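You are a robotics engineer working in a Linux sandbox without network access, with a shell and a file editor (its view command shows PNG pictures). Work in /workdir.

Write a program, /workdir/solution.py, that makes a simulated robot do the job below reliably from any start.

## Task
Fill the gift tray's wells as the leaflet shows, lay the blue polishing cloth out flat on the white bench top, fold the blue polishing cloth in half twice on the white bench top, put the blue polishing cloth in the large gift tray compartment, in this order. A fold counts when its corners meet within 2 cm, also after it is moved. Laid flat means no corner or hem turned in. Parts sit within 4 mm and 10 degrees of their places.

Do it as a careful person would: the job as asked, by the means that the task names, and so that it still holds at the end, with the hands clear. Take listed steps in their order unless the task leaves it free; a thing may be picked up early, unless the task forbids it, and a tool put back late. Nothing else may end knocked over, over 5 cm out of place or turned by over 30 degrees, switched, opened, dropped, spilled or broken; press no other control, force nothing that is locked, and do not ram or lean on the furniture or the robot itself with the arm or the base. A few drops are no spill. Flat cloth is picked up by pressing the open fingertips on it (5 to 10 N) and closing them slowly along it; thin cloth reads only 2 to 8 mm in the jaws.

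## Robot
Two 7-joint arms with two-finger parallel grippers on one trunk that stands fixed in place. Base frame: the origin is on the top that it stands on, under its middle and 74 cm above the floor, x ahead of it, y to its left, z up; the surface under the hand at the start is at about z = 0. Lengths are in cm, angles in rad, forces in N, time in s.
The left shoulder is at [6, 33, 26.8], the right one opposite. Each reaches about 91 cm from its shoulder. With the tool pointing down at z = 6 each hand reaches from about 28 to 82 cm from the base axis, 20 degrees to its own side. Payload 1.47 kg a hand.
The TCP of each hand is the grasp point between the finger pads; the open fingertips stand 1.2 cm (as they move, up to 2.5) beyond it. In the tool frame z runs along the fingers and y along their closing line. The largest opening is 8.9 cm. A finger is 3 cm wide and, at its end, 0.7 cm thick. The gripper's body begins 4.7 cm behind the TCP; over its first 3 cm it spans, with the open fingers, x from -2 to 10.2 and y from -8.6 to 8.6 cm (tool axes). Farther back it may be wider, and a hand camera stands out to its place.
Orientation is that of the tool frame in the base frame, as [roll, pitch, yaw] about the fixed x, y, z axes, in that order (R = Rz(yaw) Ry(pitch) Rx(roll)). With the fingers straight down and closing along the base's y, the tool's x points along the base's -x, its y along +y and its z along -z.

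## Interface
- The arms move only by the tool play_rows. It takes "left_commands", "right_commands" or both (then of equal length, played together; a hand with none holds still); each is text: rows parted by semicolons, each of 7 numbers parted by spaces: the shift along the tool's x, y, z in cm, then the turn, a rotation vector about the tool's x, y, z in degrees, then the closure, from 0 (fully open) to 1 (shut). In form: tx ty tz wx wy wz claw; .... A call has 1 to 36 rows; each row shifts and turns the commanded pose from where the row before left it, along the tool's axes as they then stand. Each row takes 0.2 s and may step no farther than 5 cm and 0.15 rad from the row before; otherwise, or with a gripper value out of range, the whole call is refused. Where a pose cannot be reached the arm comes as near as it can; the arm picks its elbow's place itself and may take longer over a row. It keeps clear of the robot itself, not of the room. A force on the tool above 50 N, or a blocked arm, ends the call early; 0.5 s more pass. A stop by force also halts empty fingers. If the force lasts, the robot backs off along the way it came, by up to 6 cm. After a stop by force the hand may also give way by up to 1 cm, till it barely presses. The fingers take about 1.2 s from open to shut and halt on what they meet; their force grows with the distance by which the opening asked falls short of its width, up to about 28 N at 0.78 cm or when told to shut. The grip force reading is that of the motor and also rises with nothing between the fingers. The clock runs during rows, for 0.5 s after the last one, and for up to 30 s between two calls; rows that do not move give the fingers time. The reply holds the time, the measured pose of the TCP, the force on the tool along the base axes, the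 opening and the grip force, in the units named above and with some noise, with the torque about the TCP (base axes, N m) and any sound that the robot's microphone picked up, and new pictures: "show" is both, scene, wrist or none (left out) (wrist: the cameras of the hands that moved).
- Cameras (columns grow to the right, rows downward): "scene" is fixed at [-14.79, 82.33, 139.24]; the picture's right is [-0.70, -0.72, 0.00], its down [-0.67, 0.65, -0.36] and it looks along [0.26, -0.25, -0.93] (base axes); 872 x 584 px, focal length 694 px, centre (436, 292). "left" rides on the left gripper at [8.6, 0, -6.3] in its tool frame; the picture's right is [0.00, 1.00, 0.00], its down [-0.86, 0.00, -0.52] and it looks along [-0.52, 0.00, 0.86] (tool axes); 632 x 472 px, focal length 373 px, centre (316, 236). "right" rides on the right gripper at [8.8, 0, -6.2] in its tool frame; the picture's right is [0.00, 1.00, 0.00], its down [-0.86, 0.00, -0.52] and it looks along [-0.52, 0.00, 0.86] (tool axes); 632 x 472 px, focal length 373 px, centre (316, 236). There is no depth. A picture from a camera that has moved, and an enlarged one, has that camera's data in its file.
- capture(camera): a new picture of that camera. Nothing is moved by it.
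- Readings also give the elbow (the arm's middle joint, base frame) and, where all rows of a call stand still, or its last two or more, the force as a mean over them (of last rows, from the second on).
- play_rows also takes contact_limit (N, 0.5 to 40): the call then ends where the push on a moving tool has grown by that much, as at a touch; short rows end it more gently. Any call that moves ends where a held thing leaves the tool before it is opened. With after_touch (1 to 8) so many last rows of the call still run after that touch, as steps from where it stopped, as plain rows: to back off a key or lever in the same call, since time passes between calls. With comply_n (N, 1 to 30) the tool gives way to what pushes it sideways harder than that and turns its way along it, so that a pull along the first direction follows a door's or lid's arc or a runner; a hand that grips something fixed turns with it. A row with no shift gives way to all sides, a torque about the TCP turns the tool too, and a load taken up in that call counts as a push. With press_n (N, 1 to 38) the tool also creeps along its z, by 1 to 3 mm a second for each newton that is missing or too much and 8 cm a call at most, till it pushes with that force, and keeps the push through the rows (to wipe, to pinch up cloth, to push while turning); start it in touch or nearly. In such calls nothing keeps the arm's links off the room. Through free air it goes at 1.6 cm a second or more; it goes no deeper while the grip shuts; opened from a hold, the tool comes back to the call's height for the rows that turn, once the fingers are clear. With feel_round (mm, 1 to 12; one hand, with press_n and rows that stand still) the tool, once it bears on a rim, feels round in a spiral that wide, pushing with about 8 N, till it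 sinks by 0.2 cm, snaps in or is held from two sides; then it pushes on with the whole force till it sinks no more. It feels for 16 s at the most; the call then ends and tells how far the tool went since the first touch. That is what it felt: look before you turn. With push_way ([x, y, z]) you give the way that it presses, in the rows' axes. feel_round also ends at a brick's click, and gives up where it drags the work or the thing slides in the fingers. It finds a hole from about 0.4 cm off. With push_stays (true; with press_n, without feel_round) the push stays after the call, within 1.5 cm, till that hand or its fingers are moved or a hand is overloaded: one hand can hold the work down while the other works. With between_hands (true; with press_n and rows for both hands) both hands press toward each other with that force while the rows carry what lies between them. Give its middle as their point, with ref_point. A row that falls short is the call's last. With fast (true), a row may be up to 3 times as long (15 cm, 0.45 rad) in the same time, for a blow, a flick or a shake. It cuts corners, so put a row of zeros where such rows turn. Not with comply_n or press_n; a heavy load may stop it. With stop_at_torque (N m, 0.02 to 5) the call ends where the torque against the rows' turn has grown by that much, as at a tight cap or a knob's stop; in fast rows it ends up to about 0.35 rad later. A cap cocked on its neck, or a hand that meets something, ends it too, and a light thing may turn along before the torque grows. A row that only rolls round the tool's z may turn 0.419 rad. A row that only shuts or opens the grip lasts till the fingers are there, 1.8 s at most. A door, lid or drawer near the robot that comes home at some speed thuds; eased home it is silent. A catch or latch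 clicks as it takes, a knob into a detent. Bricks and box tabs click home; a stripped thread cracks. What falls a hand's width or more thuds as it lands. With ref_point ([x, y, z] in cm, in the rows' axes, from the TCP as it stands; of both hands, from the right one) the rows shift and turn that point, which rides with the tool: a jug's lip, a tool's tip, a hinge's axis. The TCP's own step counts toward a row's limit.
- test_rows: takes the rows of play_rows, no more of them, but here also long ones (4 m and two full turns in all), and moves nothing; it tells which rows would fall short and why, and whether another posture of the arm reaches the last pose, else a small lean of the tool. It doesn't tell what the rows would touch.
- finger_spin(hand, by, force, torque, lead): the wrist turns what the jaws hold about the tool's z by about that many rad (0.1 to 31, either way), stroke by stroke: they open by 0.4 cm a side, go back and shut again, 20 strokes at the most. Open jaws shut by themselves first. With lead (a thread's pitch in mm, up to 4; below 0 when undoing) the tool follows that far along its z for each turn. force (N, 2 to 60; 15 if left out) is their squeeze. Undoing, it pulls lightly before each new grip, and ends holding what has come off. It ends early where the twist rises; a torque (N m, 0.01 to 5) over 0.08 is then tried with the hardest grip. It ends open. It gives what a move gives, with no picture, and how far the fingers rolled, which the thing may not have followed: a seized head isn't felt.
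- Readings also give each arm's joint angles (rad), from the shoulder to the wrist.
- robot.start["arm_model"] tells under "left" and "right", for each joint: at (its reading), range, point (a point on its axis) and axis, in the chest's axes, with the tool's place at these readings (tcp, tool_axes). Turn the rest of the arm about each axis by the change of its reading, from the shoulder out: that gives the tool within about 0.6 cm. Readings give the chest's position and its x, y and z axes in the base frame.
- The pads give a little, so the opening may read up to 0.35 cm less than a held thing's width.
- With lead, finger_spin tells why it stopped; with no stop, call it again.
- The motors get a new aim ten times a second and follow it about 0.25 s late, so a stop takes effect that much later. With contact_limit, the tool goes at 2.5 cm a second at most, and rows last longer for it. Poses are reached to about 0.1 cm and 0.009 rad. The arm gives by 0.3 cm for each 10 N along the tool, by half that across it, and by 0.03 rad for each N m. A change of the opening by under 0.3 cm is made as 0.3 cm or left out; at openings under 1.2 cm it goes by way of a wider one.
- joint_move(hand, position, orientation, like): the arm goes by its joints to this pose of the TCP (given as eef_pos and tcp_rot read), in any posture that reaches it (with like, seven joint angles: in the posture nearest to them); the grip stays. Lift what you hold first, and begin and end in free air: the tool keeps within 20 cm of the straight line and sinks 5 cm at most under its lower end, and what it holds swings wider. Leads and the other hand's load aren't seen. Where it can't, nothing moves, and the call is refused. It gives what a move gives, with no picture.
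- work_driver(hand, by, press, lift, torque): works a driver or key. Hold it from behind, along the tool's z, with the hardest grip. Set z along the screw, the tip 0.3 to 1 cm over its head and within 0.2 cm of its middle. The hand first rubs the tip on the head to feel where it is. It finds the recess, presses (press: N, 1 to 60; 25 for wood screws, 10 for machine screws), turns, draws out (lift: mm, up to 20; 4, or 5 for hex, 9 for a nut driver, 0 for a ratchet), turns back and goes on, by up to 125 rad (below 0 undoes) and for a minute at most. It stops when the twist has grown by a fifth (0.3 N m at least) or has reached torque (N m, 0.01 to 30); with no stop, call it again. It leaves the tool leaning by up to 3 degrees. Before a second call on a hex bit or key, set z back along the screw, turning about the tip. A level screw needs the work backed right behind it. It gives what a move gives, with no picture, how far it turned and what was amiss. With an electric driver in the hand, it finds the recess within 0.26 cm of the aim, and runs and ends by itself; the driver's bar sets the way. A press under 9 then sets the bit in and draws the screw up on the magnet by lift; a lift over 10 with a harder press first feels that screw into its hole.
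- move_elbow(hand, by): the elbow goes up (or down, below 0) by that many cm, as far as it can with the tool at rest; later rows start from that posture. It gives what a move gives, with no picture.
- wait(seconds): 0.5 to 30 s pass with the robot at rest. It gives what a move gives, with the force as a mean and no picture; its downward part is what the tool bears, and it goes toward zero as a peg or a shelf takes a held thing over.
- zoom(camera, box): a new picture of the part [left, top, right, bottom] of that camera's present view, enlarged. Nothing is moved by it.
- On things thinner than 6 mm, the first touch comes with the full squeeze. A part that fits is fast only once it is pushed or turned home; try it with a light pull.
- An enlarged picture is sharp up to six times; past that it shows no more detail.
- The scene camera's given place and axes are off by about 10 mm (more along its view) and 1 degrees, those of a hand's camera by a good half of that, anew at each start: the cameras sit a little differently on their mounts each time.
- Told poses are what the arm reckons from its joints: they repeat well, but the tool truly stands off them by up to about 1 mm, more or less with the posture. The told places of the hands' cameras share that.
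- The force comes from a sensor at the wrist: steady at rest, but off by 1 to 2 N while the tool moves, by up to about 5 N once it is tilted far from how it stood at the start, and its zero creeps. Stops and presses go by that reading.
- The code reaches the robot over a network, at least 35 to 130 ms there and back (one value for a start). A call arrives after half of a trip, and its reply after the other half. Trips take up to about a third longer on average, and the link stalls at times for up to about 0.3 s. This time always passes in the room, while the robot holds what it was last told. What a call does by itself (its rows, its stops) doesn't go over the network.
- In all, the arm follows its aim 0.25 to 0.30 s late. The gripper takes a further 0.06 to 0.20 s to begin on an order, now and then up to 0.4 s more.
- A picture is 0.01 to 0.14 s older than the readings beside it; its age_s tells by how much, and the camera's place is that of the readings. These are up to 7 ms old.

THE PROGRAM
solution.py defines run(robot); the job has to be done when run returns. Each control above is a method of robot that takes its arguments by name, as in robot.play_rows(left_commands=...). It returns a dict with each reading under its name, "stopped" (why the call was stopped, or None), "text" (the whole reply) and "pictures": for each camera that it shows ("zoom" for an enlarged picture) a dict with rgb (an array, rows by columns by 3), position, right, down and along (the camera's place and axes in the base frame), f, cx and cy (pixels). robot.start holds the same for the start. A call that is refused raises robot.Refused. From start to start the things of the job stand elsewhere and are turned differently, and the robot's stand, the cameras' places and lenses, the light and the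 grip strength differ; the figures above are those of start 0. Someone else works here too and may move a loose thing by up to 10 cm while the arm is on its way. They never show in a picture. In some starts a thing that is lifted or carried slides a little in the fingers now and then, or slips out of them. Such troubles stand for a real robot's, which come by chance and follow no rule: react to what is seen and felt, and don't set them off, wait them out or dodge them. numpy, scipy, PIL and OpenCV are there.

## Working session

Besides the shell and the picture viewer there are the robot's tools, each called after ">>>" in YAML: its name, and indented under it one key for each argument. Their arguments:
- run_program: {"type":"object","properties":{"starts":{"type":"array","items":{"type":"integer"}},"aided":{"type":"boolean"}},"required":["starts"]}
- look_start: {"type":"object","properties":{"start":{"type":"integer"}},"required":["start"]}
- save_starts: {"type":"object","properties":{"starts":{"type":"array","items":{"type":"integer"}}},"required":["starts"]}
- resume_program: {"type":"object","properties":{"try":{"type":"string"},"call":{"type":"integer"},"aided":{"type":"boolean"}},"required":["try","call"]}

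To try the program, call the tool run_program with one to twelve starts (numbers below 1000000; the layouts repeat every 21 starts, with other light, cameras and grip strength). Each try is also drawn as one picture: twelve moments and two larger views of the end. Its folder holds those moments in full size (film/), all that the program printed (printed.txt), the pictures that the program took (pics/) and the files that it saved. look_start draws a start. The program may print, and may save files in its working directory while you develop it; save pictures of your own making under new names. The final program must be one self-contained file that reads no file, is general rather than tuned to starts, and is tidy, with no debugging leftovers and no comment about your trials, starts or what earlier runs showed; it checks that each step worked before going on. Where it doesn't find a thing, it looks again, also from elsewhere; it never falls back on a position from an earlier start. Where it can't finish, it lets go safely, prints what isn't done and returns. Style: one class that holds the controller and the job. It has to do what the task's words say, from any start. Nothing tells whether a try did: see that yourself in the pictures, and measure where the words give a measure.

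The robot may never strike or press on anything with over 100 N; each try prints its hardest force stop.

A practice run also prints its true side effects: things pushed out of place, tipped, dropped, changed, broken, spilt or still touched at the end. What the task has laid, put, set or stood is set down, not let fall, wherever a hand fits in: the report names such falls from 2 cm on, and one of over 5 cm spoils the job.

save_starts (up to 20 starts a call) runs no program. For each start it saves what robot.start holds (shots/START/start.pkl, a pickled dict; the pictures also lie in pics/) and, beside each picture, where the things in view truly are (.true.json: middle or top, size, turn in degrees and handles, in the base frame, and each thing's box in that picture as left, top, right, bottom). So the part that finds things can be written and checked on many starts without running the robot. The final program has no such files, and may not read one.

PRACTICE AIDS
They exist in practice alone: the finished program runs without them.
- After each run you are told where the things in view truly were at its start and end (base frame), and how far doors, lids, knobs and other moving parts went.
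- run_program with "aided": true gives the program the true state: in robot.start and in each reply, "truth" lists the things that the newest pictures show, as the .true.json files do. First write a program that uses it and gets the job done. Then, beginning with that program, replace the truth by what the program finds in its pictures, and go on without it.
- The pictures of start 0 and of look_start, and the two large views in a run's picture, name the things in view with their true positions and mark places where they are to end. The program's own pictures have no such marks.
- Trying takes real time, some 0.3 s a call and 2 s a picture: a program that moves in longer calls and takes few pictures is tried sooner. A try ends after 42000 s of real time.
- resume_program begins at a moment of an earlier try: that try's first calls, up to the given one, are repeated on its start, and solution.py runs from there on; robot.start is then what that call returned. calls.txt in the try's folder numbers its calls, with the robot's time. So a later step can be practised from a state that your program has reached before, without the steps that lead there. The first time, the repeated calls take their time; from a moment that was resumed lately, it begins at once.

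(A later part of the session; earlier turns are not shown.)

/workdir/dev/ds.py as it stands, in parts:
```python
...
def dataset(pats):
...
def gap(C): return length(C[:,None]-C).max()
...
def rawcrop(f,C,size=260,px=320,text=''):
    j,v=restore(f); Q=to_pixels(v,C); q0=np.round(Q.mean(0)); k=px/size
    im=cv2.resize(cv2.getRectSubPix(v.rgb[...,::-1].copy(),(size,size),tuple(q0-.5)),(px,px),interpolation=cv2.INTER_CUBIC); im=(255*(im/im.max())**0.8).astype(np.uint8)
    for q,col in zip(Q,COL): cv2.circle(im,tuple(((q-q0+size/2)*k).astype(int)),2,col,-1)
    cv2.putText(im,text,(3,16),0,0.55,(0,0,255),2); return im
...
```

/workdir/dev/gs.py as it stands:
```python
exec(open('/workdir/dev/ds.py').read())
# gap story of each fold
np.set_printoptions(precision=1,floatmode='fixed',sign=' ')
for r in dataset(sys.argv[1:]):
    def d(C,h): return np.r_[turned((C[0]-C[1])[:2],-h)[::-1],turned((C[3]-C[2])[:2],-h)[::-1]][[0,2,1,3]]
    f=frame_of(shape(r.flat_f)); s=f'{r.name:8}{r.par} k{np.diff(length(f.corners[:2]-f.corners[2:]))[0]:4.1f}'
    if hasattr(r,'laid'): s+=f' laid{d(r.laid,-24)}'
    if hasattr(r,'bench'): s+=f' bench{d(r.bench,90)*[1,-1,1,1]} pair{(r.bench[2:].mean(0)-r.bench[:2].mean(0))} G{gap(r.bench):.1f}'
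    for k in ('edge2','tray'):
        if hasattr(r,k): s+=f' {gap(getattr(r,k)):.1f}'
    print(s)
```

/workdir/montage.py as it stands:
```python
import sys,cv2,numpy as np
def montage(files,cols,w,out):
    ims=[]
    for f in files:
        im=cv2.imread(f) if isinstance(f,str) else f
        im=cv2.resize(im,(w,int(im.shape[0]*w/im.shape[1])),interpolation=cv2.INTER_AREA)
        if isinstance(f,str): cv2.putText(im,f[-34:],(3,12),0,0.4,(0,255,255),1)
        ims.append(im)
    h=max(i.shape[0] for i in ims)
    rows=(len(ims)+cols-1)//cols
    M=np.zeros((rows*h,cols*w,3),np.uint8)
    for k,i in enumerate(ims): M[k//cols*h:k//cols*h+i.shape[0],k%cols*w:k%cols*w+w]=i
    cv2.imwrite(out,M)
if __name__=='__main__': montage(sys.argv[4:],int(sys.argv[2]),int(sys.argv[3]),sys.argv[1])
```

```bash
cd /workdir; cat src/60_cloth.py
```

```text
    # ------------------------------------------------------------------ handling cloth

    def see_cloth(self, hand=LEFT, whole=True, first=()):
        """The cloth's shape, from as many views as it takes to see some or the whole of it."""
        known, cloth = 0, None
        self.go_home(hand)
        for view in self.look_from(hand, np.array([*first, *LOOKOUTS[hand]], float)):
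            cells, places = cloth_cells(view)
            known = np.where(known == 0, np.sign(cells), known)
            mask = largest_patch(cv2.morphologyEx(np.uint8(known > 0), cv2.MORPH_OPEN, np.ones((3, 3))))
            unseen = (cv2.dilate(mask, np.ones((9, 9))) > 0) & cv2.erode(np.uint8(known == 0), np.ones((3, 3)))
            cloth = shape_of(mask, places) if mask.sum() > 3000 else None
            if cloth and not (whole and unseen.any()):
                break
        self.go_home(hand)
        if cloth is None:
            raise RuntimeError("the cloth wasn't found")
        return cloth

    def tips(self, hand):
        """The hand's pose, with the place of its shut fingertips for that of the TCP."""
        pose = self.pose(hand)
        return np.r_[pose[:3] + fingertip(0.2) * axes_of(pose)[:, 2], pose[3:]]

    def steer(self, hands, waypoints, step=2.5, opening=None):
        """Lead the fingertips through waypoints (one per hand in each), turning and leaning the wrists as the room demands."""
        def rated(tips):
            poses = [[tip_pose(tip, max(tip[2], 0.1 + 0.025 * length(tip[4:])), tip[3], tip[4:], opening or self.width(hand))
                      for hand, tip in zip(hands, pair)] for pair in tips]
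            paths = dict(zip(hands, self.steps([np.array([*map(self.pose, hands)]), *np.array(poses)], step).swapaxes(0, 1)))
            margins = self.margins(paths, opening)
            cost = (np.maximum(0.4 - margins, 0) ** 2).sum() + 0.01 * abs(tips - waypoints).sum()
            return SimpleNamespace(tips=tips, paths=paths, cost=cost, least=margins.min())

        best = rated(np.array(waypoints))
        for _ in range(400):
            if best.least > 0:
                break
            tips = best.tips.copy()
            tips[self.random.integers(len(tips)), self.random.integers(len(hands)), 3:] += self.random.normal(0, [2, 4, 4])
            best = min(best, rated(tips), key=lambda option: option.cost)
        if best.least < -0.8:
            raise RuntimeError("no room to move the cloth")
        self.follow(best.paths, opening)

    def touch_down(self, tips, yaws, depth, opening, stroke, hover=4.5):
        """Set the fingertips on tips of the cloth, the inner finger this deep in, with room for an inward stroke."""
        ways = {}
        for hand, tip in tips.items():
            inward = toward(tip.inward)
            xy = tip.xy + (depth - opening / 2) * inward
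            lows = [self.unwound(hand, tip_pose(xy, 0.9, tip.inward + turn, width=opening)) for turn in (-90, 90, -100, -110, -70)]
            plans = [[tip_pose(xy, hover, low[3], low[4:] + lean, opening), low, shifted(low, stroke * inward, -0.7)]
                     for low in lows for lean in [(0, 0), (-12, 0), (-22, 4), (9, -5)]]
            costs = [abs(wrap(low[3] - yaws[hand])) / 30 + abs(wrap(low[3] - tip.inward, 90)) / 10 for _, low, _ in plans]
            ways[hand] = self.best_way(hand, plans, opening, costs=np.array(costs), least=-0.7)[:2]
            self.travel(hand, ways[hand][0], opening)
        self.play({hand: np.linspace(*way, int(1.6 * hover))[1:] for hand, way in ways.items()}, contact_limit=4)
        self.play({hand: np.linspace(way[1], shifted(way[1], z=-1.5), 6) for hand, way in ways.items()}, contact_limit=3)

    def pinch(self, spots, opening, sweep):
        """Press on the bench and close the fingers slowly, moving inward by this share of what they close."""
        openings = np.r_[[opening] * 3, np.arange(opening, 1.1, -0.4), 0, 0, 0]
        sweeps = sweep * (opening - np.r_[opening, openings[:-1]])
        self.play({hand: [shifted(self.pose(hand), by * toward(spot.inward)) for by in sweeps] for hand, spot in spots.items()},
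                  openings, press_n=8)
        return self.holds_cloth(spots)

    def bite(self, tips, yaws, depth=3.3, hover=4.5):
        """Pinch up the very edge of the cloth: the outer finger sweeps it against the inner.

        Tells whether all hands hold some; if not, all let go again.
        """
        opening = depth + 1.3
        self.touch_down(tips, yaws, depth, opening, opening / 2, hover)
        if self.pinch(tips, opening, 0.5):
            return True
        self.lay_edge({hand: tip.inward + 180 for hand, tip in tips.items()})
        return False

    def holds_cloth(self, hands):
        return min(map(self.width, hands)) > 0.08

    def lift_off(self, hands):
        """Raise the fingers, leaning the wrists homeward and so away from the sill."""
        starts = {hand: self.tips(hand) for hand in hands}
        self.steer(hands, [[pose_at(start, max(z, start[2]), start[3], start[4:] + lean * unit(HOME[hand][:2] - start[:2]))
                            for hand, start in starts.items()] for z, lean in [(1.5, 0), (2.5, 10), (5.0, 18)]])

    def lay_edge(self, outwards):
        """Let go of the tips and nudge them over outward, then stroke out the crease that the pinch has left."""
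        starts = {hand: self.tips(hand) for hand in outwards}
        self.play({hand: [self.pose(hand)] * 2 for hand in outwards}, 4.0)
        self.steer(outwards, [[pose_at(starts[hand][:2] + out * toward(way), z, starts[hand][3]) for hand, way in outwards.items()]
                              for out, z in [(2.5, 1.3), (2.5, 2.0), (-1.5, 2.0)]], 0.8)
        with suppress(RuntimeError):
            self.stroke({hand: SimpleNamespace(xy=starts[hand][:2] + 3.8 * toward(way), inward=way + 180) for hand, way in outwards.items()})
        self.lift_off(outwards)

    def stroke(self, tips, depth=6.0):
        """Hold the cloth down with the inner finger while the outer one, opening, skims over the tip."""
        openings = np.r_[[1.3] * 5, np.arange(1.3, depth + 0.5, 0.4), [depth + 0.5] * 3]
        asides, paths = np.array([0, 3, -3, 6, -6]), {}
        for hand, tip in tips.items():
            inward, yaw = toward(tip.inward), self.pose(hand)[3]
            ways = [[tip_pose(tip.xy + (depth - opening / 2) * inward, z, yaw + wrap(tip.inward + 90 - yaw, 180),
                              turned([np.degrees(0.25 / (opening + 0.7)), aside], tip.inward), opening)
                     for z, opening in [(1.6, 1.3), (0.75, 1.3), *((0.35, opening) for opening in openings)]] for aside in asides]
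            paths[hand] = self.best_way(hand, ways, 4.0, costs=0.5 * abs(asides), least=-0.7)
        self.follow({hand: [*np.linspace(self.pose(hand), path[0], 6), *np.linspace(*path[:2], 4)] for hand, path in paths.items()}, 1.3)
        self.play({hand: path[2:] for hand, path in paths.items()}, openings, press_n=4)

    def release(self, hands):
        self.play({hand: [self.pose(hand)] for hand in hands}, 4.5)
        self.lift_off(hands)

    # ------------------------------------------------------------------ spreading the cloth

    @staticmethod
    def abreast(along, z, apart, yaws, splay=0.0, back=0.0):
        """Fingertip poses side by side in the lane, with yaws counted from it and the wrists leaning apart and back."""
        middle = min(0.0, 12 - apart / 2) * (along > 0)
        return [pose_at(in_lane(along, middle + side * apart / 2), z, LANE[2] + yaw, turned([-back, side * splay], LANE[2]))
                for side, yaw in zip(SIDE.values(), yaws)]

    def hands_apart(self):
        return length(self.tips(LEFT)[:3] - self.tips(RIGHT)[:3])

    def hang(self, yaws, most):
        """Lift the cloth over the near end of the lane and draw it taut, this far at most. Gives its width there."""
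        apart = np.clip(self.hands_apart() - 3, 17.0, 20.0)
        lift = [[raised(self.tips(hand), 3.0) for hand in SIDE], self.abreast(-7, 14, apart, yaws, 20)]
        self.steer(SIDE, lift * (self.tips(LEFT)[2] < 14).item() + [self.abreast(-16, 29, apart, yaws, 30)])
        for hand in SIDE:
            if self.twist(hand) > 0.9:
                self.now.update(self.robot.move_elbow(hand=hand, by=30))
        way, gains = toward(LANE[2] + 90), np.arange(0.0, (most - apart) / 2, 0.2)
        taut = self.play({hand: [shifted(self.pose(hand), SIDE[hand] * gain * way) for gain in gains] for hand in SIDE}, contact_limit=2.0)
        if not self.holds_cloth(SIDE):
            raise RuntimeError("the cloth slipped out of the fingers")
        return self.hands_apart() - 1.0 * taut

    def draw_out(self, cloth):
        """Let the cloth hang from one tip and lay it out lengthwise, so that a corner trails behind."""
        tips = [tip_of(cloth, cloth.outline @ toward(angle)) for angle in range(0, 360, 30)]
        tips.sort(key=lambda tip: max(0, abs(length(tip.xy - SHOULDER[LEFT][:2]) - 33) - 9) - length(tip.xy - cloth.middle) + self.random.normal())
        self.travel(RIGHT, PARKED)
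        depth = 3.3
        for tip in tips:
            with suppress(RuntimeError):
                if depth > 5.0 or self.bite({LEFT: tip}, {LEFT: -120}, depth, 7.5):
                    break
                depth += 0.8
        if self.opening[LEFT] > 0:
            raise RuntimeError("the cloth couldn't be pinched")
        yaw = LANE[2] - 70
        self.steer([LEFT], [[raised(self.tips(LEFT), 9)], [pose_at((31, 37), 42, yaw)], [pose_at((30, 6), 42, yaw)]], 3.5)
        self.steer([LEFT], [[pose_at(xy, z, yaw)] for xy, z in [((30, 9), 36), ((32, 42), 4), ((32.5, 48), 1)]])

    def take_trailing_corner(self, hand, yaw, depths, reach):
        for depth in depths:
            cloth = self.see_cloth(hand, whole=False)
            if self.bite({hand: tip_of(cloth, reach(cloth.outline))}, {hand: yaw}, depth, 6.0):
                return
        raise RuntimeError("a corner of the cloth couldn't be pinched")

    def lay_by_hem(self, hanging=(-90, -90), landing=(-45, -135)):
        """With two neighbouring corners in hand, let the cloth hang and lay it down the lane."""
        apart = self.hang(hanging, 26.0)
        way = [(-14, 26, 0, 30), (-9, 22, 0, 30), (0, 12, 0.25, 25), (7, 5, 0.7, 12), (10.8, 2, 1, 0)]
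        self.steer(SIDE, [self.abreast(along, z, apart - share, np.add(hanging, share * np.subtract(landing, hanging)), splay)
                          for along, z, share, splay in way])
        self.lay_edge({hand: LANE[2] + yaw + 90 for hand, yaw in zip(SIDE, landing)})

    def open_out(self, cloth):
        """Find two neighbouring corners by letting the cloth hang, and lay it out from them.

        Hung from any point, its lowest point is a corner; hung from both, it is a neighbour of that corner.
        """
        self.draw_out(cloth)
        self.take_trailing_corner(RIGHT, -10, (3.5, 4.2, 4.9), lambda outline: length(outline - self.tips(LEFT)[:2]))
        yaws = (-70, -160)
        apart = self.hang(yaws, 29.0)
        self.steer(SIDE, [self.abreast(along, z, apart, yaws, splay, back)
                          for along, z, splay, back in [(-15, 20, 25, 0), (1, 7, 10, 10), (14, 1, 0, 20)]])
        self.release([LEFT])
        self.take_trailing_corner(LEFT, LANE[2] - 90, (3.3, 3.8, 4.4), lambda outline: -outline @ toward(LANE[2]))
        self.lay_by_hem((-90, -215), (-45, -235))

    def stand_back(self):
        """Lay any cloth that is held down the lane, and go home."""
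        holding = [hand for hand in SIDE if self.opening[hand] == 0]
        if any(self.tips(hand)[2] > 4 for hand in holding):
            ends = dict(zip(SIDE, self.abreast(9, 2, np.clip(self.hands_apart() - 2, 17, 24), (-70, -130))))
            self.steer(holding, [[ends[hand] for hand in holding]])
        if holding:
            self.release(holding)
        low = [hand for hand in SIDE if self.tips(hand)[2] < 3.0]
        if low:
            self.lift_off(low)
        for hand in (RIGHT, LEFT):
            self.go_home(hand)

    def lay_again(self, cloth):
        """Take the two near corners, which trailed last time, and lay the cloth out from them."""
        corners = {hand: corner_flaw(cloth, tip.inward + 180, 1.5) for hand, tip in zip(SIDE, corners_of(cloth)[:1:-1])}
        if self.bite(corners, {hand: LANE[2] - 90 - 45 * SIDE[hand] for hand in SIDE}):
            self.lay_by_hem()

    @contextmanager
    def hand_at(self, hand, flaw):
        """Bring a hand in low from the middle of the lane, so as to pass under the sill, and take it back the same way."""
        self.go_home(OTHER[hand])
        if self.twist(hand) > 0.7:
            self.go_home(hand)
        hub, start, end = in_lane(-1.5), *(flaw.xy + inside * toward(flaw.inward) for inside in (7.7, 3.0))
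        stops = [(xy, z, lean_to_reach(xy) * (hand == LEFT)) for xy, z in [(hub, 4), (hub, 2), (start, 1), (end, 0)]]
        yaws = [self.unwound(hand, pose_at(start, 0, flaw.inward + turn))[3] for turn in (-90, 90)]
        above = self.best_way(hand, [[tip_pose(xy, z, yaw, lean) for xy, z, lean in stops] for yaw in yaws], 1.3)[0]
        self.travel(hand, above, 1.3)
        way = [[pose_at(hub, 2.4, above[3])], [pose_at(start, 2.0, above[3], stops[2][2])]]
        self.steer([hand], way)
        try:
            yield
        finally:
            self.steer([hand], [*way[::-1], [pose_at(hub, 5.0, above[3], 18 * unit(HOME[hand][:2] - hub))]], opening=1.3)

    def stroke_out(self, hand, flaw):
        """Unroll a flap that lies on top of the cloth, or as much of it as the fingers span."""
        self.stroke({hand: SimpleNamespace(xy=flaw.xy + max(0, 2 * flaw.lack - 6.6) * toward(flaw.inward), inward=flaw.inward)}, 8.3)
        self.steer([hand], [[raised(self.tips(hand), 2.9)]])

    def smooth_hems(self, cloth):
        """Stroke each turned-in hem of the opened cloth for as long as that helps. Gives its new shape."""
        for turn in (0, 90, -90):
            before = np.inf
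            while cloth.area > 0.8 * CLOTH_SIDE ** 2:
                flaws = hem_flaws(cloth, turn)
                lack = sum(flaw.lack for flaw in flaws)
                if not 0 < lack < 0.75 * before:
                    break
                for flaw in flaws:
                    hand = RIGHT if max(flaw.xy + 4 * toward(flaw.inward)) < 30 else LEFT
                    with suppress(RuntimeError), self.hand_at(hand, flaw):
                        self.stroke_out(hand, flaw)
                self.stand_back()
                before, cloth = lack, self.see_cloth()
        return cloth

    def along_diagonal(self, corner, places, opening=None):
        """Lead the left fingertips, closing along a corner's diagonal, through places of [depth, height] on it."""
        yaw = self.pose(LEFT)[3] + wrap(corner.inward + 90 - self.pose(LEFT)[3], 180)
        spots = [(corner.xy + depth * toward(corner.inward), z) for depth, z in places]
        self.steer([LEFT], [[pose_at(xy, z, yaw, lean_to_reach(xy))] for xy, z in spots], 1.2, opening)

    def see_corner(self, corner):
        """Look at a corner from close by: across its tip for what it lacks, and from farther in for the tip's height."""
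        sights = []
        for depth in (3.0, 0.4):
            self.along_diagonal(corner, [(corner.lack + depth, 2.3)] * 2, 7.5)
            view = self.look(LEFT)
            cells, places = top_view(view, view.blue * view.clear, self.pose(LEFT)[:2], 7, 0.0, 0.05)
            mask = largest_patch(cv2.morphologyEx(np.uint8(cells > 0.15), cv2.MORPH_OPEN, np.ones((3, 3))))
            if not mask.any():
                raise RuntimeError("the cloth's corner wasn't where it had been seen")
            seen = corner_flaw(shape_of(mask, places), corner.inward + 180)
            sights.append([seen.xy @ toward(seen.inward) + seen.lack, view.origin[:2] @ toward(seen.inward)])
        parallax, baseline = np.diff(sights, axis=0)[0]
        seen.height = view.origin[2] * parallax / max(parallax - baseline, 1.0)
        return seen

    def uncurl(self, corner):
        """Take a raised tip by its faces and turn it over like a page, which bends its crease the other way."""
        depth = np.interp(corner.lack, [1.1, 2.0], [0.3, 1.6])
        self.along_diagonal(corner, [(depth, 2.3)] * 4 + [(depth, 0.6)], 3.4)
        openings = np.r_[np.arange(3.4, 1.1, -0.4), 0, 0, 0]
        sweeps = 1.7 - np.r_[3.4, openings[:-1]] / 2
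        self.play({LEFT: [shifted(self.pose(LEFT), by * toward(corner.inward)) for by in sweeps]}, openings)
        if self.holds_cloth([LEFT]):
            self.along_diagonal(corner, [(3, 2), (10, 2.4), *[(11, 0.5)] * 3, (10, 2.4), (3, 2), (2.2, 1.6)])
        self.grip(LEFT, 3.4)
        self.along_diagonal(corner, [(2.2, 2.3)])

    def sharpen(self, corner, most, highest):
        """Stroke out a turned corner and uncurl a raised one. Tells whether its lack and height end within these bounds."""
        corner.height = 0.0
        with suppress(RuntimeError), self.hand_at(LEFT, corner):
            corner = self.see_corner(corner)
            for _ in range(3):
                before = corner.lack
                if corner.lack > (1.35 if corner.height > 0.75 else 0.85):
                    self.stroke_out(LEFT, corner)
                    corner = self.see_corner(corner)
                if corner.lack < 2.2 and corner.height > min(highest, np.interp(corner.lack, [0.3, 0.75], [1.7, 0.75])):
                    self.uncurl(corner)
                    corner = self.see_corner(corner)
                if corner.lack > before - 0.15:
                    break
        return corner.lack < most and corner.height < highest

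    def fold_reach(self, frame):
        """How far from the flat cloth's middle the left hand has room to pinch it for the fold; None if it has none."""
        for reach in np.arange(self.fold_grips[0], 10.0, -0.5):
            pinch = tip_pose(frame.middle + turned([0, reach], frame.heading), 0.2, frame.heading - 90)
            if self.margin({LEFT: [pinch, pinch]}, 4.0) > 0.2:
                return reach
        return None

    def lies_flat(self, cloth, tolerance):
        """Whether the cloth lies square and at its full size in the lane, with room for the hands to fold it."""
        frame = frame_of(cloth)
        lack = max([frame.stray - 1.0, *(flaw.lack for turn in (0, 90, 180, 270) for flaw in hem_flaws(cloth, turn))])
        in_place = length(frame.middle - LANE[:2]) < 5.0 and self.fold_reach(frame) is not None
        return in_place and lack < tolerance + 0.6 and frame.skew < 2.5

    def finish_off(self, cloth, tolerance):
        """Put right the hems and corners of the opened cloth. Tells whether it then lies flat."""
        cloth = self.smooth_hems(cloth)
        left, right = corners_of(cloth)[:2]
        corners = [corner_flaw(cloth, heading(left.xy - right.xy) + turn) for turn in (-45, -135, 45, 135)]
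        # The near corners have to lie the lower, since they are drawn over the bench in the fold.
        return (all([self.sharpen(corner, tolerance + 0.15, tolerance + 1.0) for corner in corners[:2]])
                and self.lies_flat(self.see_cloth(), tolerance)
                and all(self.sharpen(corner, tolerance, tolerance + 0.25) for corner in corners[2:]))

    def spread_cloth(self):
        """Work the cloth until it lies flat in the lane, and give its frame."""
        layings = 0
        for tolerance in self.tolerances:
            self.stand_back()
            cloth = self.see_cloth()
            if cloth.area > 0.8 * CLOTH_SIDE ** 2:
                flat = self.finish_off(cloth, tolerance)
                self.stand_back()
                cloth = self.see_cloth()
                if flat and self.lies_flat(cloth, tolerance):
                    return frame_of(cloth)
            corners = corners_of(cloth)
            opened = cloth.area > 0.49 * CLOTH_SIDE ** 2 and length(corners[2].xy - corners[3].xy) > 18
            layings = layings + 1 if opened and layings < (9 if cloth.area > 0.9 * CLOTH_SIDE ** 2 else 3) else 0
            try:
                (self.lay_again if layings else self.open_out)(cloth)
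            except RuntimeError:
                layings *= 3
        raise RuntimeError("the cloth couldn't be laid flat")
```

```bash
cd /workdir; cat dev/ds.py; cat tmp/t16.py; cat tmp/t25.py; cat dev/off.py | head -40; ls runs | grep 136_; python3 dev/gs.py '136_*'
```

```text
exec(open('/workdir/dev/off.py').read())
import re,json
def dataset(pats):
  R=[]
  for f in sorted(sum([glob.glob(f'/workdir/runs/{a}/log.txt') for a in pats],[])):
    L=open(f).read().split('\n'); who=''; r=None; last=None; cap=None
    for l in L:
        if l.startswith('#'):
            who=l
            if ' cap ' in l: cap=f[:-7]+'c%03d.pkl'%int(l.split()[0][1:])
            m=re.search(r' ([lr]) \[([^\]]*)\]',l)
            if m and r is not None:
                p=np.array([float(x) for x in m[2].split()]); p[:3]+=fingertip(0.2)*axes_of(p)[:,2]
                if 'fold_lengthwise>pinch' in l: r['pinch'+m[1]]=p
                if 'fold_across>take_overhang>grip' in l: r['grip']=p; r['gw']=float(l.split('w=')[1].split(',')[0]); r['ngrip']=r.get('ngrip',0)+1
                if 'fold_across>steer' in l: r['end']=p; r['endcall']=int(l.split()[0][1:])
                if 'lay_in_tray' in l: r['stow']=1
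        if l.startswith('SHORT'):
            o=[int(x) for x in re.findall(r'c(\d)',l)]; o=[o[i] for i in (2,1,0,3)]
            sh=np.array([float(x) for x in re.findall(r'c\d (\S+)',l)])[[2,1,0,3]]
            r=dict(name=f.split('runs/')[-1][:-8].replace('start',''),order=o,par=''.join('hs'[i%2] for i in o),flat=last[o],flat_f=cap,short=sh); R.append(r)
        if l.startswith('CLOTH'):
            last=np.array(json.loads(l[6:].split(' open')[0]))
            if r is None: continue
            k=None
            if 'spread_cloth' in who: r=None; continue
            if 'fold_lengthwise' in who: k='lifted' if 'lifted' not in r else 'laid'
            elif 'fold_across>steer' in who: k='held'
            elif 'fold_across>slip_off' in who: k='freed'
            elif 'slide_to' in who: k='edge2' if 'held' in r else 'edge1'
            elif 'see_folded' in who: k='tray' if 'stow' in r else 'bench' if 'held' in r else 'strip'
            if k: r[k]=last[r['order']]; r[k+'_f']=cap
  return [SimpleNamespace(**r) for r in R]
def gap(C): return length(C[:,None]-C).max()
def rt(C,a=0):
    d=turned(C[:,:2]-C[:,:2].mean(0),-a-45); return d[:,0],-d[:,1]
def modes(C,a=0):
    r,t=rt(C,a); M=np.array([[1,-1,1,-1],[-1,-1,1,1],[1,-1,-1,1]])/2; return np.r_[M@t,M@r]
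COL=[(0,0,255),(0,200,0),(255,0,255),(0,255,255)]
def crop(f,C,mid,half,px=320,z=0.3,text=''):
    j,v=restore(f); m=(np.arange(px)+.5)/px*2*half-half
    P_=np.dstack([mid[0]-m[:,None]+0*m, mid[1]-m[None]+0*m[:,None]])
    im=sample(v,v.rgb[...,::-1],at_height(P_,z)); im=(255*(im/im.max())**0.8).astype(np.uint8).copy()
    for c,col in zip(C,COL):
        q=to_level(v,to_pixels(v,c[None]),z)[0]; cv2.circle(im,(int((mid[1]-q[1]+half)/2/half*px),int((mid[0]-q[0]+half)/2/half*px)),2,col,-1)
    cv2.putText(im,text,(3,16),0,0.55,(0,0,255),2); return im
def rawcrop(f,C,size=260,px=320,text=''):
    j,v=restore(f); Q=to_pixels(v,C); q0=np.round(Q.mean(0)); k=px/size
    im=cv2.resize(cv2.getRectSubPix(v.rgb[...,::-1].copy(),(size,size),tuple(q0-.5)),(px,px),interpolation=cv2.INTER_CUBIC); im=(255*(im/im.max())**0.8).astype(np.uint8)
    for q,col in zip(Q,COL): cv2.circle(im,tuple(((q-q0+size/2)*k).astype(int)),2,col,-1)
    cv2.putText(im,text,(3,16),0,0.55,(0,0,255),2); return im
def shape(f):
    j,v=restore(f); cells,places=cloth_cells(v)
    return shape_of(largest_patch(cv2.morphologyEx(np.uint8(cells>0),cv2.MORPH_OPEN,np.ones((3,3)))),places)
exec(open('/workdir/dev/ds.py').read())
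R=[r for r in dataset(['117_*']) if hasattr(r,'bench')]
ims=[rawcrop(r.bench_f,r.bench,110,320,'%s %.1f'%(r.name,gap(r.bench))) for r in R]
cv2.imwrite('/workdir/tmp/a.png',np.vstack([np.hstack(ims[i:i+4]) for i in (0,4,8)]))
exec(open('/workdir/dev/ds.py').read())
np.set_printoptions(precision=1,floatmode='fixed',sign=' ')
for r in dataset(sys.argv[1:]):
    if not hasattr(r,'bench'): continue
    f=frame_of(shape(r.edge1_f),0); st=frame_of(shape(r.strip_f),-114)
    end = f.corners[:2].mean(0) - st.sides[1::2].mean() * toward(f.heading)
    up=lambda C:C[2:].mean(0); lo=lambda C:C[:2].mean(0)
    print(f'{r.name:8}{r.par} n{r.ngrip} w{r.gw:.2f} h{f.heading:4.1f} seeLo{f.tips[0]-lo(r.edge1)[:2]} seeUp{[end[0],f.tips[3,1]]-up(r.edge1)[:2]} gripped{up(r.edge1)-r.grip[:3]} held{up(r.held)-r.end[:3]} freed{(up(r.freed)-r.end[:3])[:2]} bench{(up(r.bench)-r.end[:3])[:2]} loMove{(lo(r.bench)-lo(r.edge1))[:2]} pair{(up(r.bench)-lo(r.bench))[:2]}')
import glob, pickle, sys
src=''.join(open(f).read() for f in sorted(glob.glob('/workdir/src/[0-8]*.py')))
exec(compile(src,'src','exec'))
np.set_printoptions(precision=2, suppress=True, linewidth=200)
P = lambda *a: np.array((list(a)+[0, 0])[:6], float)
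def offline(n=1):
    return GiftPacker(SimpleNamespace(start=pickle.load(open(f'/workdir/shots/{n}/start.pkl','rb'))))
sys.path[:0]=['/workdir/dev','/workdir']
from geo import load
from montage import montage
def vload(j, f):
    p = load(f); j.now.update(p['st']); v = j.view_of(p['cam'], p); v.truth = p['truth']; v.rgb = p['rgb']; v.file = f; v.p = p; return v
KIND = {'brooch mount':'brooch','polish phial':'phial','pill pot':'pot','thimble':'thimble','napkin ring':'ring'}
def restore(f):
    p = load(f); j = offline(); vars(j).update(p['job']); return j, vload(j, f)
def why(j, v, kind, floor=0.0):
    for px in outlines(v, *part_colour(v, kind), convex=kind!="phial"):
        flat = to_level(v, px, 2.2+floor); f = robust_fit(lambda x: part_errors(v, PARTS[kind], px, x, floor), flat.mean(0))
        print(v.file[-8:], kind, px.mean(0), f.x, 'area %.2f' % (area(flat)/PARTS[kind].width**2), stands_out(v, kind, px), 'err', np.percentile(abs(f.fun), [50, 75]), 'room %.1f' % j.room_distance(np.linspace([*flat.mean(0), 2.2+floor], v.origin, 30)).min())
def show(v, kind, c, floor=0.0, size=110):
    q0 = np.round(to_pixels(v, np.r_[c, floor+2.0])); k = 330/size
    im = cv2.resize(cv2.getRectSubPix(v.rgb[..., ::-1].copy(), (size, size), tuple(q0-.5)), None, fx=k, fy=k, interpolation=cv2.INTER_CUBIC); im = (255*(im/255.)**0.7).astype(np.uint8)
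    for px in outlines(v, *part_colour(v, kind), convex=kind!="phial"):
        for q in px: cv2.circle(im, tuple(((q-q0+size/2)*k).astype(int)), 1, (0, 255, 0))
    for z, r in PARTS[kind].profile:
        for q in to_pixels(v, at_height(c+r*toward(np.arange(0, 360, 8.)), floor+z)): cv2.circle(im, tuple(((q-q0+size/2)*k).astype(int)), 0, (255, 255, 0))
    return im
136_start100
136_start101
136_start102
136_start103
136_start104
136_start105
136_start106
136_start107
136_start108
136_start109
136_start111
136_start99
136_100 shsh k 1.9 laid[ 0.7  1.6 -1.3 -0.3] bench[ 0.6  0.9 -0.6 -0.3] pair[-0.6  1.1  0.9] G1.8 2.1 2.0
136_102 hshs k 1.9 laid[-0.6  0.5 -0.9 -1.1] bench[-0.3 -0.6 -0.9 -0.6] pair[-0.2 -0.1  0.9] G1.4 1.9 1.7
136_103 shsh k-0.8 laid[ 0.1  0.7 -0.8 -0.5] bench[-0.2  0.2 -0.5 -0.5] pair[-0.5  0.6  0.7] G1.4 2.0 1.9
136_104 hshs k 2.0 laid[-1.8 -4.0 -1.7 -0.8] bench[-1.5 -4.2 -2.0  0.2] pair[-0.1  0.2  0.9] G4.7 5.1 13.6
136_105 shsh k 0.8 laid[ 0.0  0.4  0.5 -0.3] bench[-0.1 -0.3  0.3 -0.5] pair[-0.2  0.6  0.1] G1.0 1.1 0.9
136_106 shsh k-0.2 laid[-0.7  0.6 -0.1  0.4] bench[-0.7 -0.0 -0.3  0.2] pair[ 0.3 -0.2  0.8] G1.2 1.5 1.1
136_107 shsh k-1.9 laid[-0.1  0.8  0.1 -0.7] bench[ 0.0  0.5  0.1 -0.6] pair[-0.6  0.8  0.7] G1.4 2.7 2.1
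136_108 shsh k 0.6 laid[ 0.1  0.9 -0.1 -0.5] bench[ 0.1 -0.0 -0.5 -0.9] pair[-0.2 -0.6  0.3] G1.4 1.2 1.5
136_109 hshs k 1.5 laid[-0.8  0.3 -0.8  0.7] bench[-0.4 -1.0 -1.0 -0.0] pair[-0.6  0.8  0.4] G2.0 2.2 2.3
136_111 shsh k 0.9 laid[ 0.8  1.2 -0.5 -0.1] bench[ 0.5  0.5 -0.2  0.1] pair[ 0.1  0.2  0.5] G0.9 1.3 1.0
136_99  shsh k 0.7 laid[ 0.6  0.4 -0.8 -0.4] bench[ 0.4 -0.1 -0.6 -0.0] pair[ 0.4 -0.5  0.4] G0.9 1.4 0.7
```

```bash
cd /workdir; cat > tmp/t26.py <<'E'
exec(open('/workdir/dev/ds.py').read())
R=[r for r in dataset(['136_*']) if hasattr(r,'bench')]
ims=[]
for r in R:
    d=r.bench_f[:-8]; L=[l for l in open(d+'log.txt') if ' cap ' in l and 'closeup' in l]
    n=max(int(l.split()[0][1:]) for l in L if int(l.split()[0][1:])<int(r.bench_f[-7:-4]))
    f=d+'c%03d.pkl'%n
    ims.append(rawcrop(f,r.bench,200,400,'%s %.1f'%(r.name,gap(r.bench))))
    print(r.name,f,r.bench.round(1).tolist())
ims+= [0*ims[0]]*(12-len(ims))
cv2.imwrite('/workdir/tmp/a.png',np.vstack([np.hstack(ims[i:i+4]) for i in (0,4,8)]))
E
python3 tmp/t26.py
```

```text
136_100 /workdir/runs/136_start100/c335.pkl [[21.4, 57.0, 0.1], [22.0, 57.6, 0.1], [20.7, 58.5, 0.8], [21.6, 58.2, 1.1]]
136_102 /workdir/runs/136_start102/c776.pkl [[21.5, 54.2, 0.1], [21.2, 55.1, 0.1], [21.5, 54.9, 0.8], [20.9, 54.3, 1.2]]
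136_103 /workdir/runs/136_start103/c348.pkl [[21.7, 57.5, 0.1], [21.5, 58.0, 0.1], [21.0, 58.6, 0.6], [21.2, 58.1, 0.9]]
136_104 /workdir/runs/136_start104/c393.pkl [[22.6, 56.3, 0.3], [21.1, 58.3, 0.1], [23.9, 57.4, 0.1], [19.7, 57.6, 2.1]]
136_105 /workdir/runs/136_start105/c503.pkl [[22.0, 58.3, 0.1], [21.9, 58.0, 0.2], [21.9, 59.0, 0.2], [21.6, 58.5, 0.3]]
136_106 /workdir/runs/136_start106/c327.pkl [[21.9, 57.8, 0.1], [21.2, 58.1, 0.1], [21.8, 57.7, 0.6], [21.8, 57.9, 1.1]]
136_107 /workdir/runs/136_start107/c338.pkl [[21.8, 57.5, 0.1], [21.8, 57.4, 0.2], [21.0, 58.5, 0.6], [21.5, 57.9, 1.2]]
136_108 /workdir/runs/136_start108/c642.pkl [[21.8, 57.8, 0.5], [21.9, 58.3, 0.8], [21.6, 57.9, 0.8], [21.6, 57.0, 1.1]]
136_109 /workdir/runs/136_start109/c466.pkl [[22.3, 57.2, 0.2], [21.9, 58.2, 0.1], [22.0, 58.5, 0.2], [21.0, 58.5, 0.9]]
136_111 /workdir/runs/136_start111/c325.pkl [[21.1, 54.0, 0.1], [21.6, 54.2, 0.2], [21.2, 54.3, 0.6], [21.7, 54.4, 0.7]]
136_99 /workdir/runs/136_start99/c487.pkl [[21.5, 56.9, 0.1], [21.9, 57.5, 0.7], [22.2, 56.7, 0.7], [22.1, 56.7, 0.8]]
```

View /workdir/tmp/a.png

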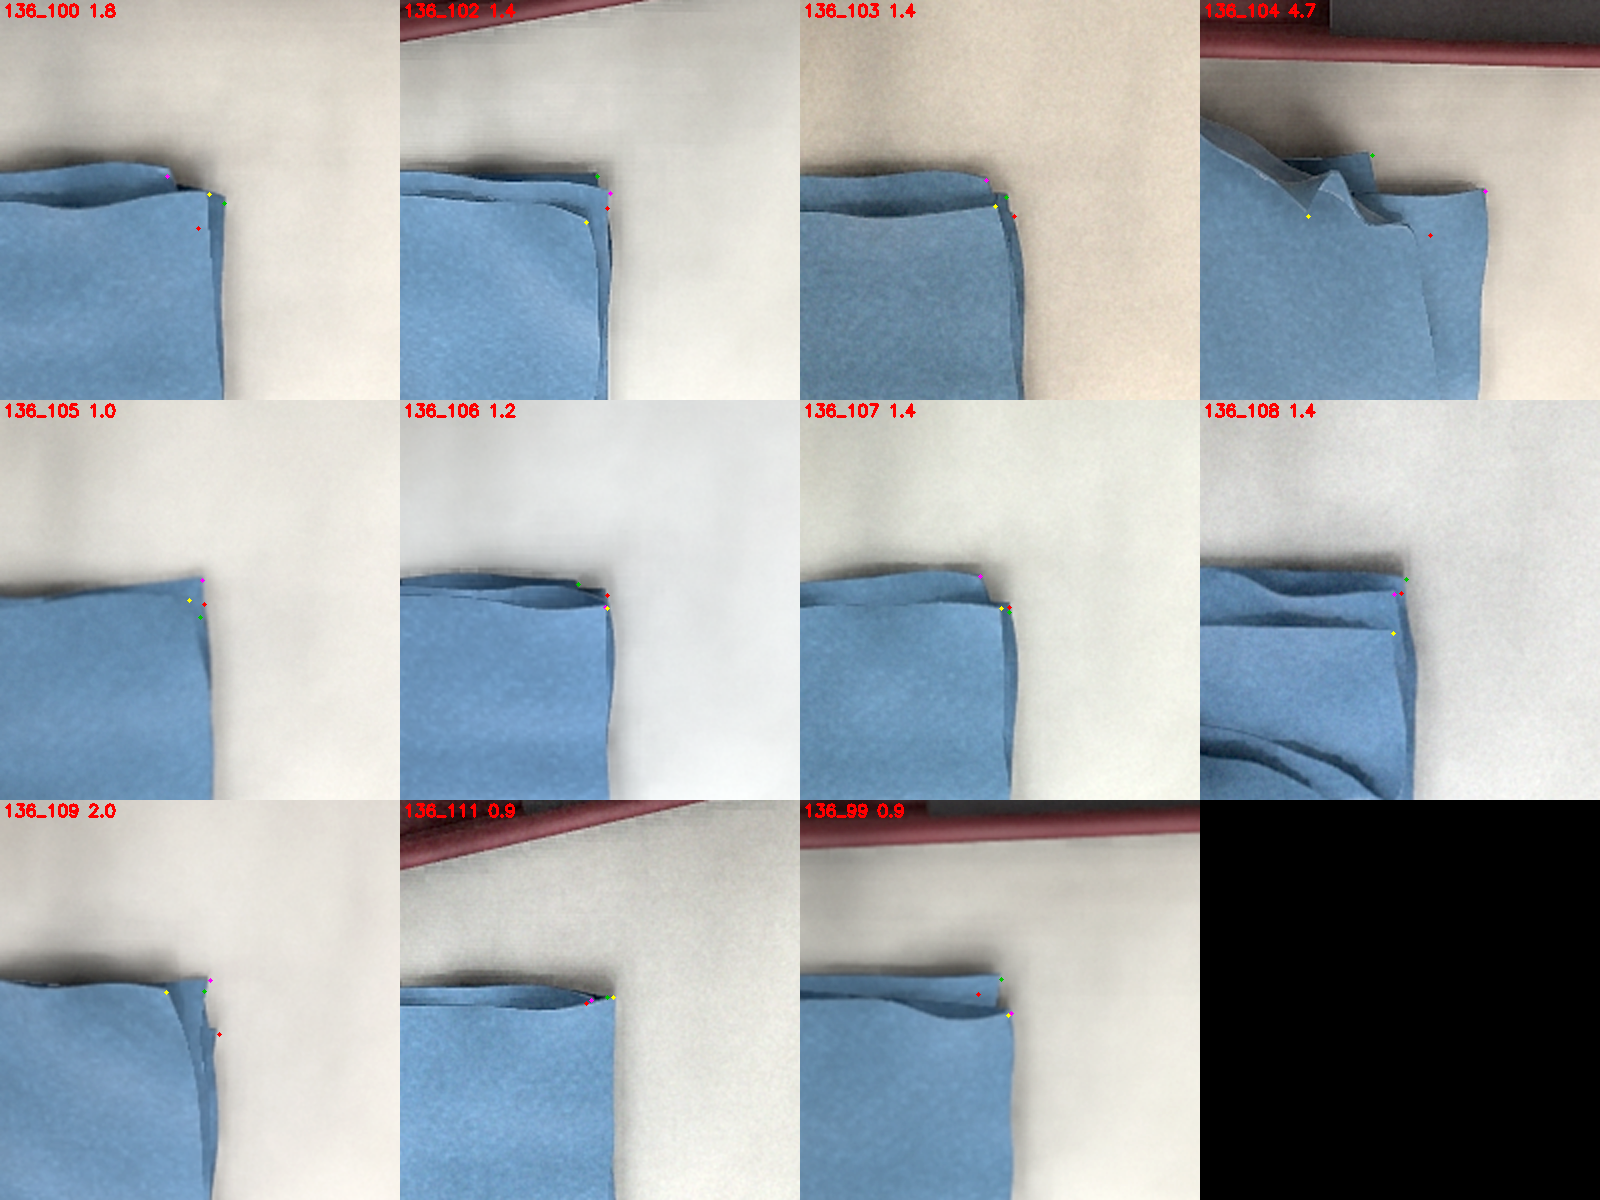

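```bash
cd /workdir; python3 tmp/t25.py '136_*' '117_*' | cut -c1-210; cat > tmp/t27.py <<'E'
exec(open('/workdir/dev/ds.py').read())
R=[r for r in dataset(['136_*']) if hasattr(r,'bench')]
ims=[rawcrop(r.held_f,r.held,300,400,'%s %.1f'%(r.name,gap(r.bench))) for r in R]
ims+= [0*ims[0]]*(12-len(ims))
cv2.imwrite('/workdir/tmp/a.png',np.vstack([np.hstack(ims[i:i+4]) for i in (0,4,8)]))
E
python3 tmp/t27.py
```

```text
117_87  shsh n2 w0.23 h 2.9 seeLo[-0.3  0.2] seeUp[-0.4 -0.0] gripped[-1.4  4.6  0.7] held[ 1.1  4.7  0.9] freed[ 1.6  4.9] bench[ 1.6  5.0] loMove[ 0.0  0.2] pair[-0.4  0.5]
117_88  hshs n2 w0.28 h-2.0 seeLo[ 0.1 -0.0] seeUp[-0.6  0.2] gripped[-1.3  3.2  1.3] held[ 1.2  3.0  0.5] freed[ 2.2  3.1] bench[ 2.1  3.0] loMove[ 0.1  0.0] pair[ 0.1 -2.1]
117_89  shsh n2 w0.32 h 2.9 seeLo[ 0.3  0.3] seeUp[-0.1  0.4] gripped[-1.8  4.2 -0.3] held[ 1.8  4.0  0.5] freed[ 2.1  4.5] bench[ 2.2  4.4] loMove[ 0.1  0.0] pair[ 0.9 -0.8]
117_90  hshs n2 w0.24 h 0.4 seeLo[ 0.3 -0.6] seeUp[ 0.0 -0.2] gripped[-1.8  4.5 -1.1] held[ 1.7  4.5  1.0] freed[ 2.6  4.3] bench[ 2.6  4.5] loMove[ 0.2  0.0] pair[ 0.8 -0.3]
117_91  shsh n2 w0.28 h 0.3 seeLo[-0.0 -0.1] seeUp[-0.0 -0.6] gripped[-1.6  4.3  0.0] held[ 1.6  4.2  1.0] freed[ 2.6  4.3] bench[ 2.6  4.4] loMove[-0.1  0.1] pair[ 1.3 -1.0]
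117_92  hshs n2 w0.23 h 1.1 seeLo[ 0.3 -0.3] seeUp[-0.4 -0.8] gripped[-1.4  3.7  1.4] held[ 1.9  3.8  0.6] freed[ 2.2  4.3] bench[ 2.2  4.5] loMove[ 0.2  0.1] pair[ 0.3 -0.4]
117_92  shsh n2 w0.19 h 0.7 seeLo[-0.2  0.1] seeUp[-0.0 -0.1] gripped[-1.7  4.5 -0.2] held[ 2.0  4.3  0.5] freed[ 2.2  4.8] bench[ 2.3  5.0] loMove[ 0.1  0.1] pair[ 0.3 -0.1]
117_93  hshs n2 w0.24 h 2.1 seeLo[ 0.3 -0.1] seeUp[-0.3 -0.0] gripped[-1.5  4.0  1.4] held[ 1.8  3.9  0.5] freed[ 2.3  4.4] bench[ 2.4  4.2] loMove[ 0.1 -0.0] pair[ 1.1 -1.0]
117_94  shsh n2 w0.23 h 1.4 seeLo[-0.5  0.3] seeUp[-0.3  0.4] gripped[-1.6  4.3 -0.7] held[ 1.4  4.3  0.9] freed[ 2.0  4.7] bench[ 2.1  4.8] loMove[ 0.0  0.0] pair[ 0.6 -0.1]
117_95  shsh n2 w0.24 h 0.4 seeLo[-0.0  0.0] seeUp[-0.2 -0.3] gripped[-1.7  4.2 -0.3] held[ 1.2  4.0  1.3] freed[ 2.2  4.2] bench[ 2.5  4.5] loMove[ 0.0  0.0] pair[ 0.9 -0.5]
117_97  shsh n2 w0.31 h 1.8 seeLo[ 0.3  0.0] seeUp[-1.0  0.6] gripped[-0.8  3.9  0.0] held[ 1.1  4.0  0.4] freed[ 1.7  4.5] bench[ 1.7  4.6] loMove[ 0.1  0.0] pair[ 0.3 -0.4]
117_98  shsh n2 w0.24 h 0.7 seeLo[-0.1  0.0] seeUp[-0.2 -0.3] gripped[-1.2  3.9 -0.2] held[ 1.4  3.8  0.5] freed[ 1.5  4.2] bench[ 1.7  4.5] loMove[ 0.0  0.4] pair[ 0.5 -0.4]
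136_100 shsh n2 w0.25 h 0.9 seeLo[-0.0  0.6] seeUp[-0.3 -0.3] gripped[-1.6  4.5  0.5] held[ 1.4  4.5  1.1] freed[ 1.7  4.8] bench[ 1.7  5.0] loMove[ 0.1 -0.0] pair[-0.6  1.1]
136_102 hshs n2 w0.33 h 0.3 seeLo[-0.0  0.1] seeUp[ 0.2  0.3] gripped[-2.1  4.0  0.6] held[ 1.9  4.0  1.1] freed[ 2.3  4.3] bench[ 2.2  4.6] loMove[ 0.2  0.2] pair[-0.2 -0.1]
136_103 shsh n2 w0.24 h 1.8 seeLo[-0.3  0.2] seeUp[-0.1 -0.1] gripped[-1.6  4.5 -0.0] held[ 1.4  4.5  0.8] freed[ 1.6  5.0] bench[ 1.6  5.1] loMove[-0.0 -0.0] pair[-0.5  0.6]
136_104 hshs n2 w0.27 h 1.6 seeLo[ 0.6 -0.8] seeUp[-1.2 -0.2] gripped[-0.6  2.4  0.7] held[ 0.4  2.5  1.2] freed[ 1.5  3.6] bench[ 1.6  3.5] loMove[ 0.2  0.1] pair[-0.1  0.2]
136_105 shsh n2 w0.24 h 3.8 seeLo[-0.1  0.2] seeUp[ 0.0 -0.2] gripped[-1.6  4.0  0.6] held[ 1.6  4.2  0.8] freed[ 1.8  4.8] bench[ 1.8  4.8] loMove[ 0.1  0.2] pair[-0.2  0.6]
136_106 shsh n2 w0.29 h 2.4 seeLo[ 0.0  0.0] seeUp[-0.1  0.2] gripped[-1.7  4.5 -0.4] held[ 1.2  4.5  1.4] freed[ 2.0  4.6] bench[ 2.3  4.9] loMove[ 0.0  0.2] pair[ 0.3 -0.2]
136_107 shsh n2 w0.24 h 0.9 seeLo[-0.3  0.1] seeUp[-0.4 -0.2] gripped[-1.6  4.5 -0.1] held[ 1.4  4.3  0.8] freed[ 1.9  4.8] bench[ 1.9  5.0] loMove[ 0.0  0.0] pair[-0.6  0.8]
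136_108 shsh n2 w0.27 h 1.9 seeLo[ 0.2 -0.0] seeUp[-0.6  0.2] gripped[-1.1  3.7  0.2] held[ 1.0  3.8  0.6] freed[ 1.5  3.9] bench[ 1.7  3.9] loMove[ 0.3  0.3] pair[-0.2 -0.6]
136_109 hshs n2 w0.24 h 1.5 seeLo[-0.5  0.4] seeUp[-0.2  0.1] gripped[-1.4  3.8  1.3] held[ 1.7  3.9 -0.2] freed[ 1.7  4.5] bench[ 1.7  4.8] loMove[ 0.2  0.1] pair[-0.6  0.8]
136_111 shsh n2 w0.21 h 1.4 seeLo[-0.1  0.1] seeUp[ 0.1  0.1] gripped[-2.2  4.7 -0.6] held[ 2.0  4.5  1.3] freed[ 2.7  5.1] bench[ 2.8  5.2] loMove[ 0.1  0.0] pair[ 0.1  0.2]
136_99  shsh n2 w0.19 h 0.6 seeLo[ 0.5 -0.2] seeUp[ 0.0 -0.0] gripped[-2.0  4.2 -0.5] held[ 1.8  4.2  1.2] freed[ 2.5  4.4] bench[ 2.5  4.5] loMove[ 0.3  0.5] pair[ 0.4 -0.5]
```

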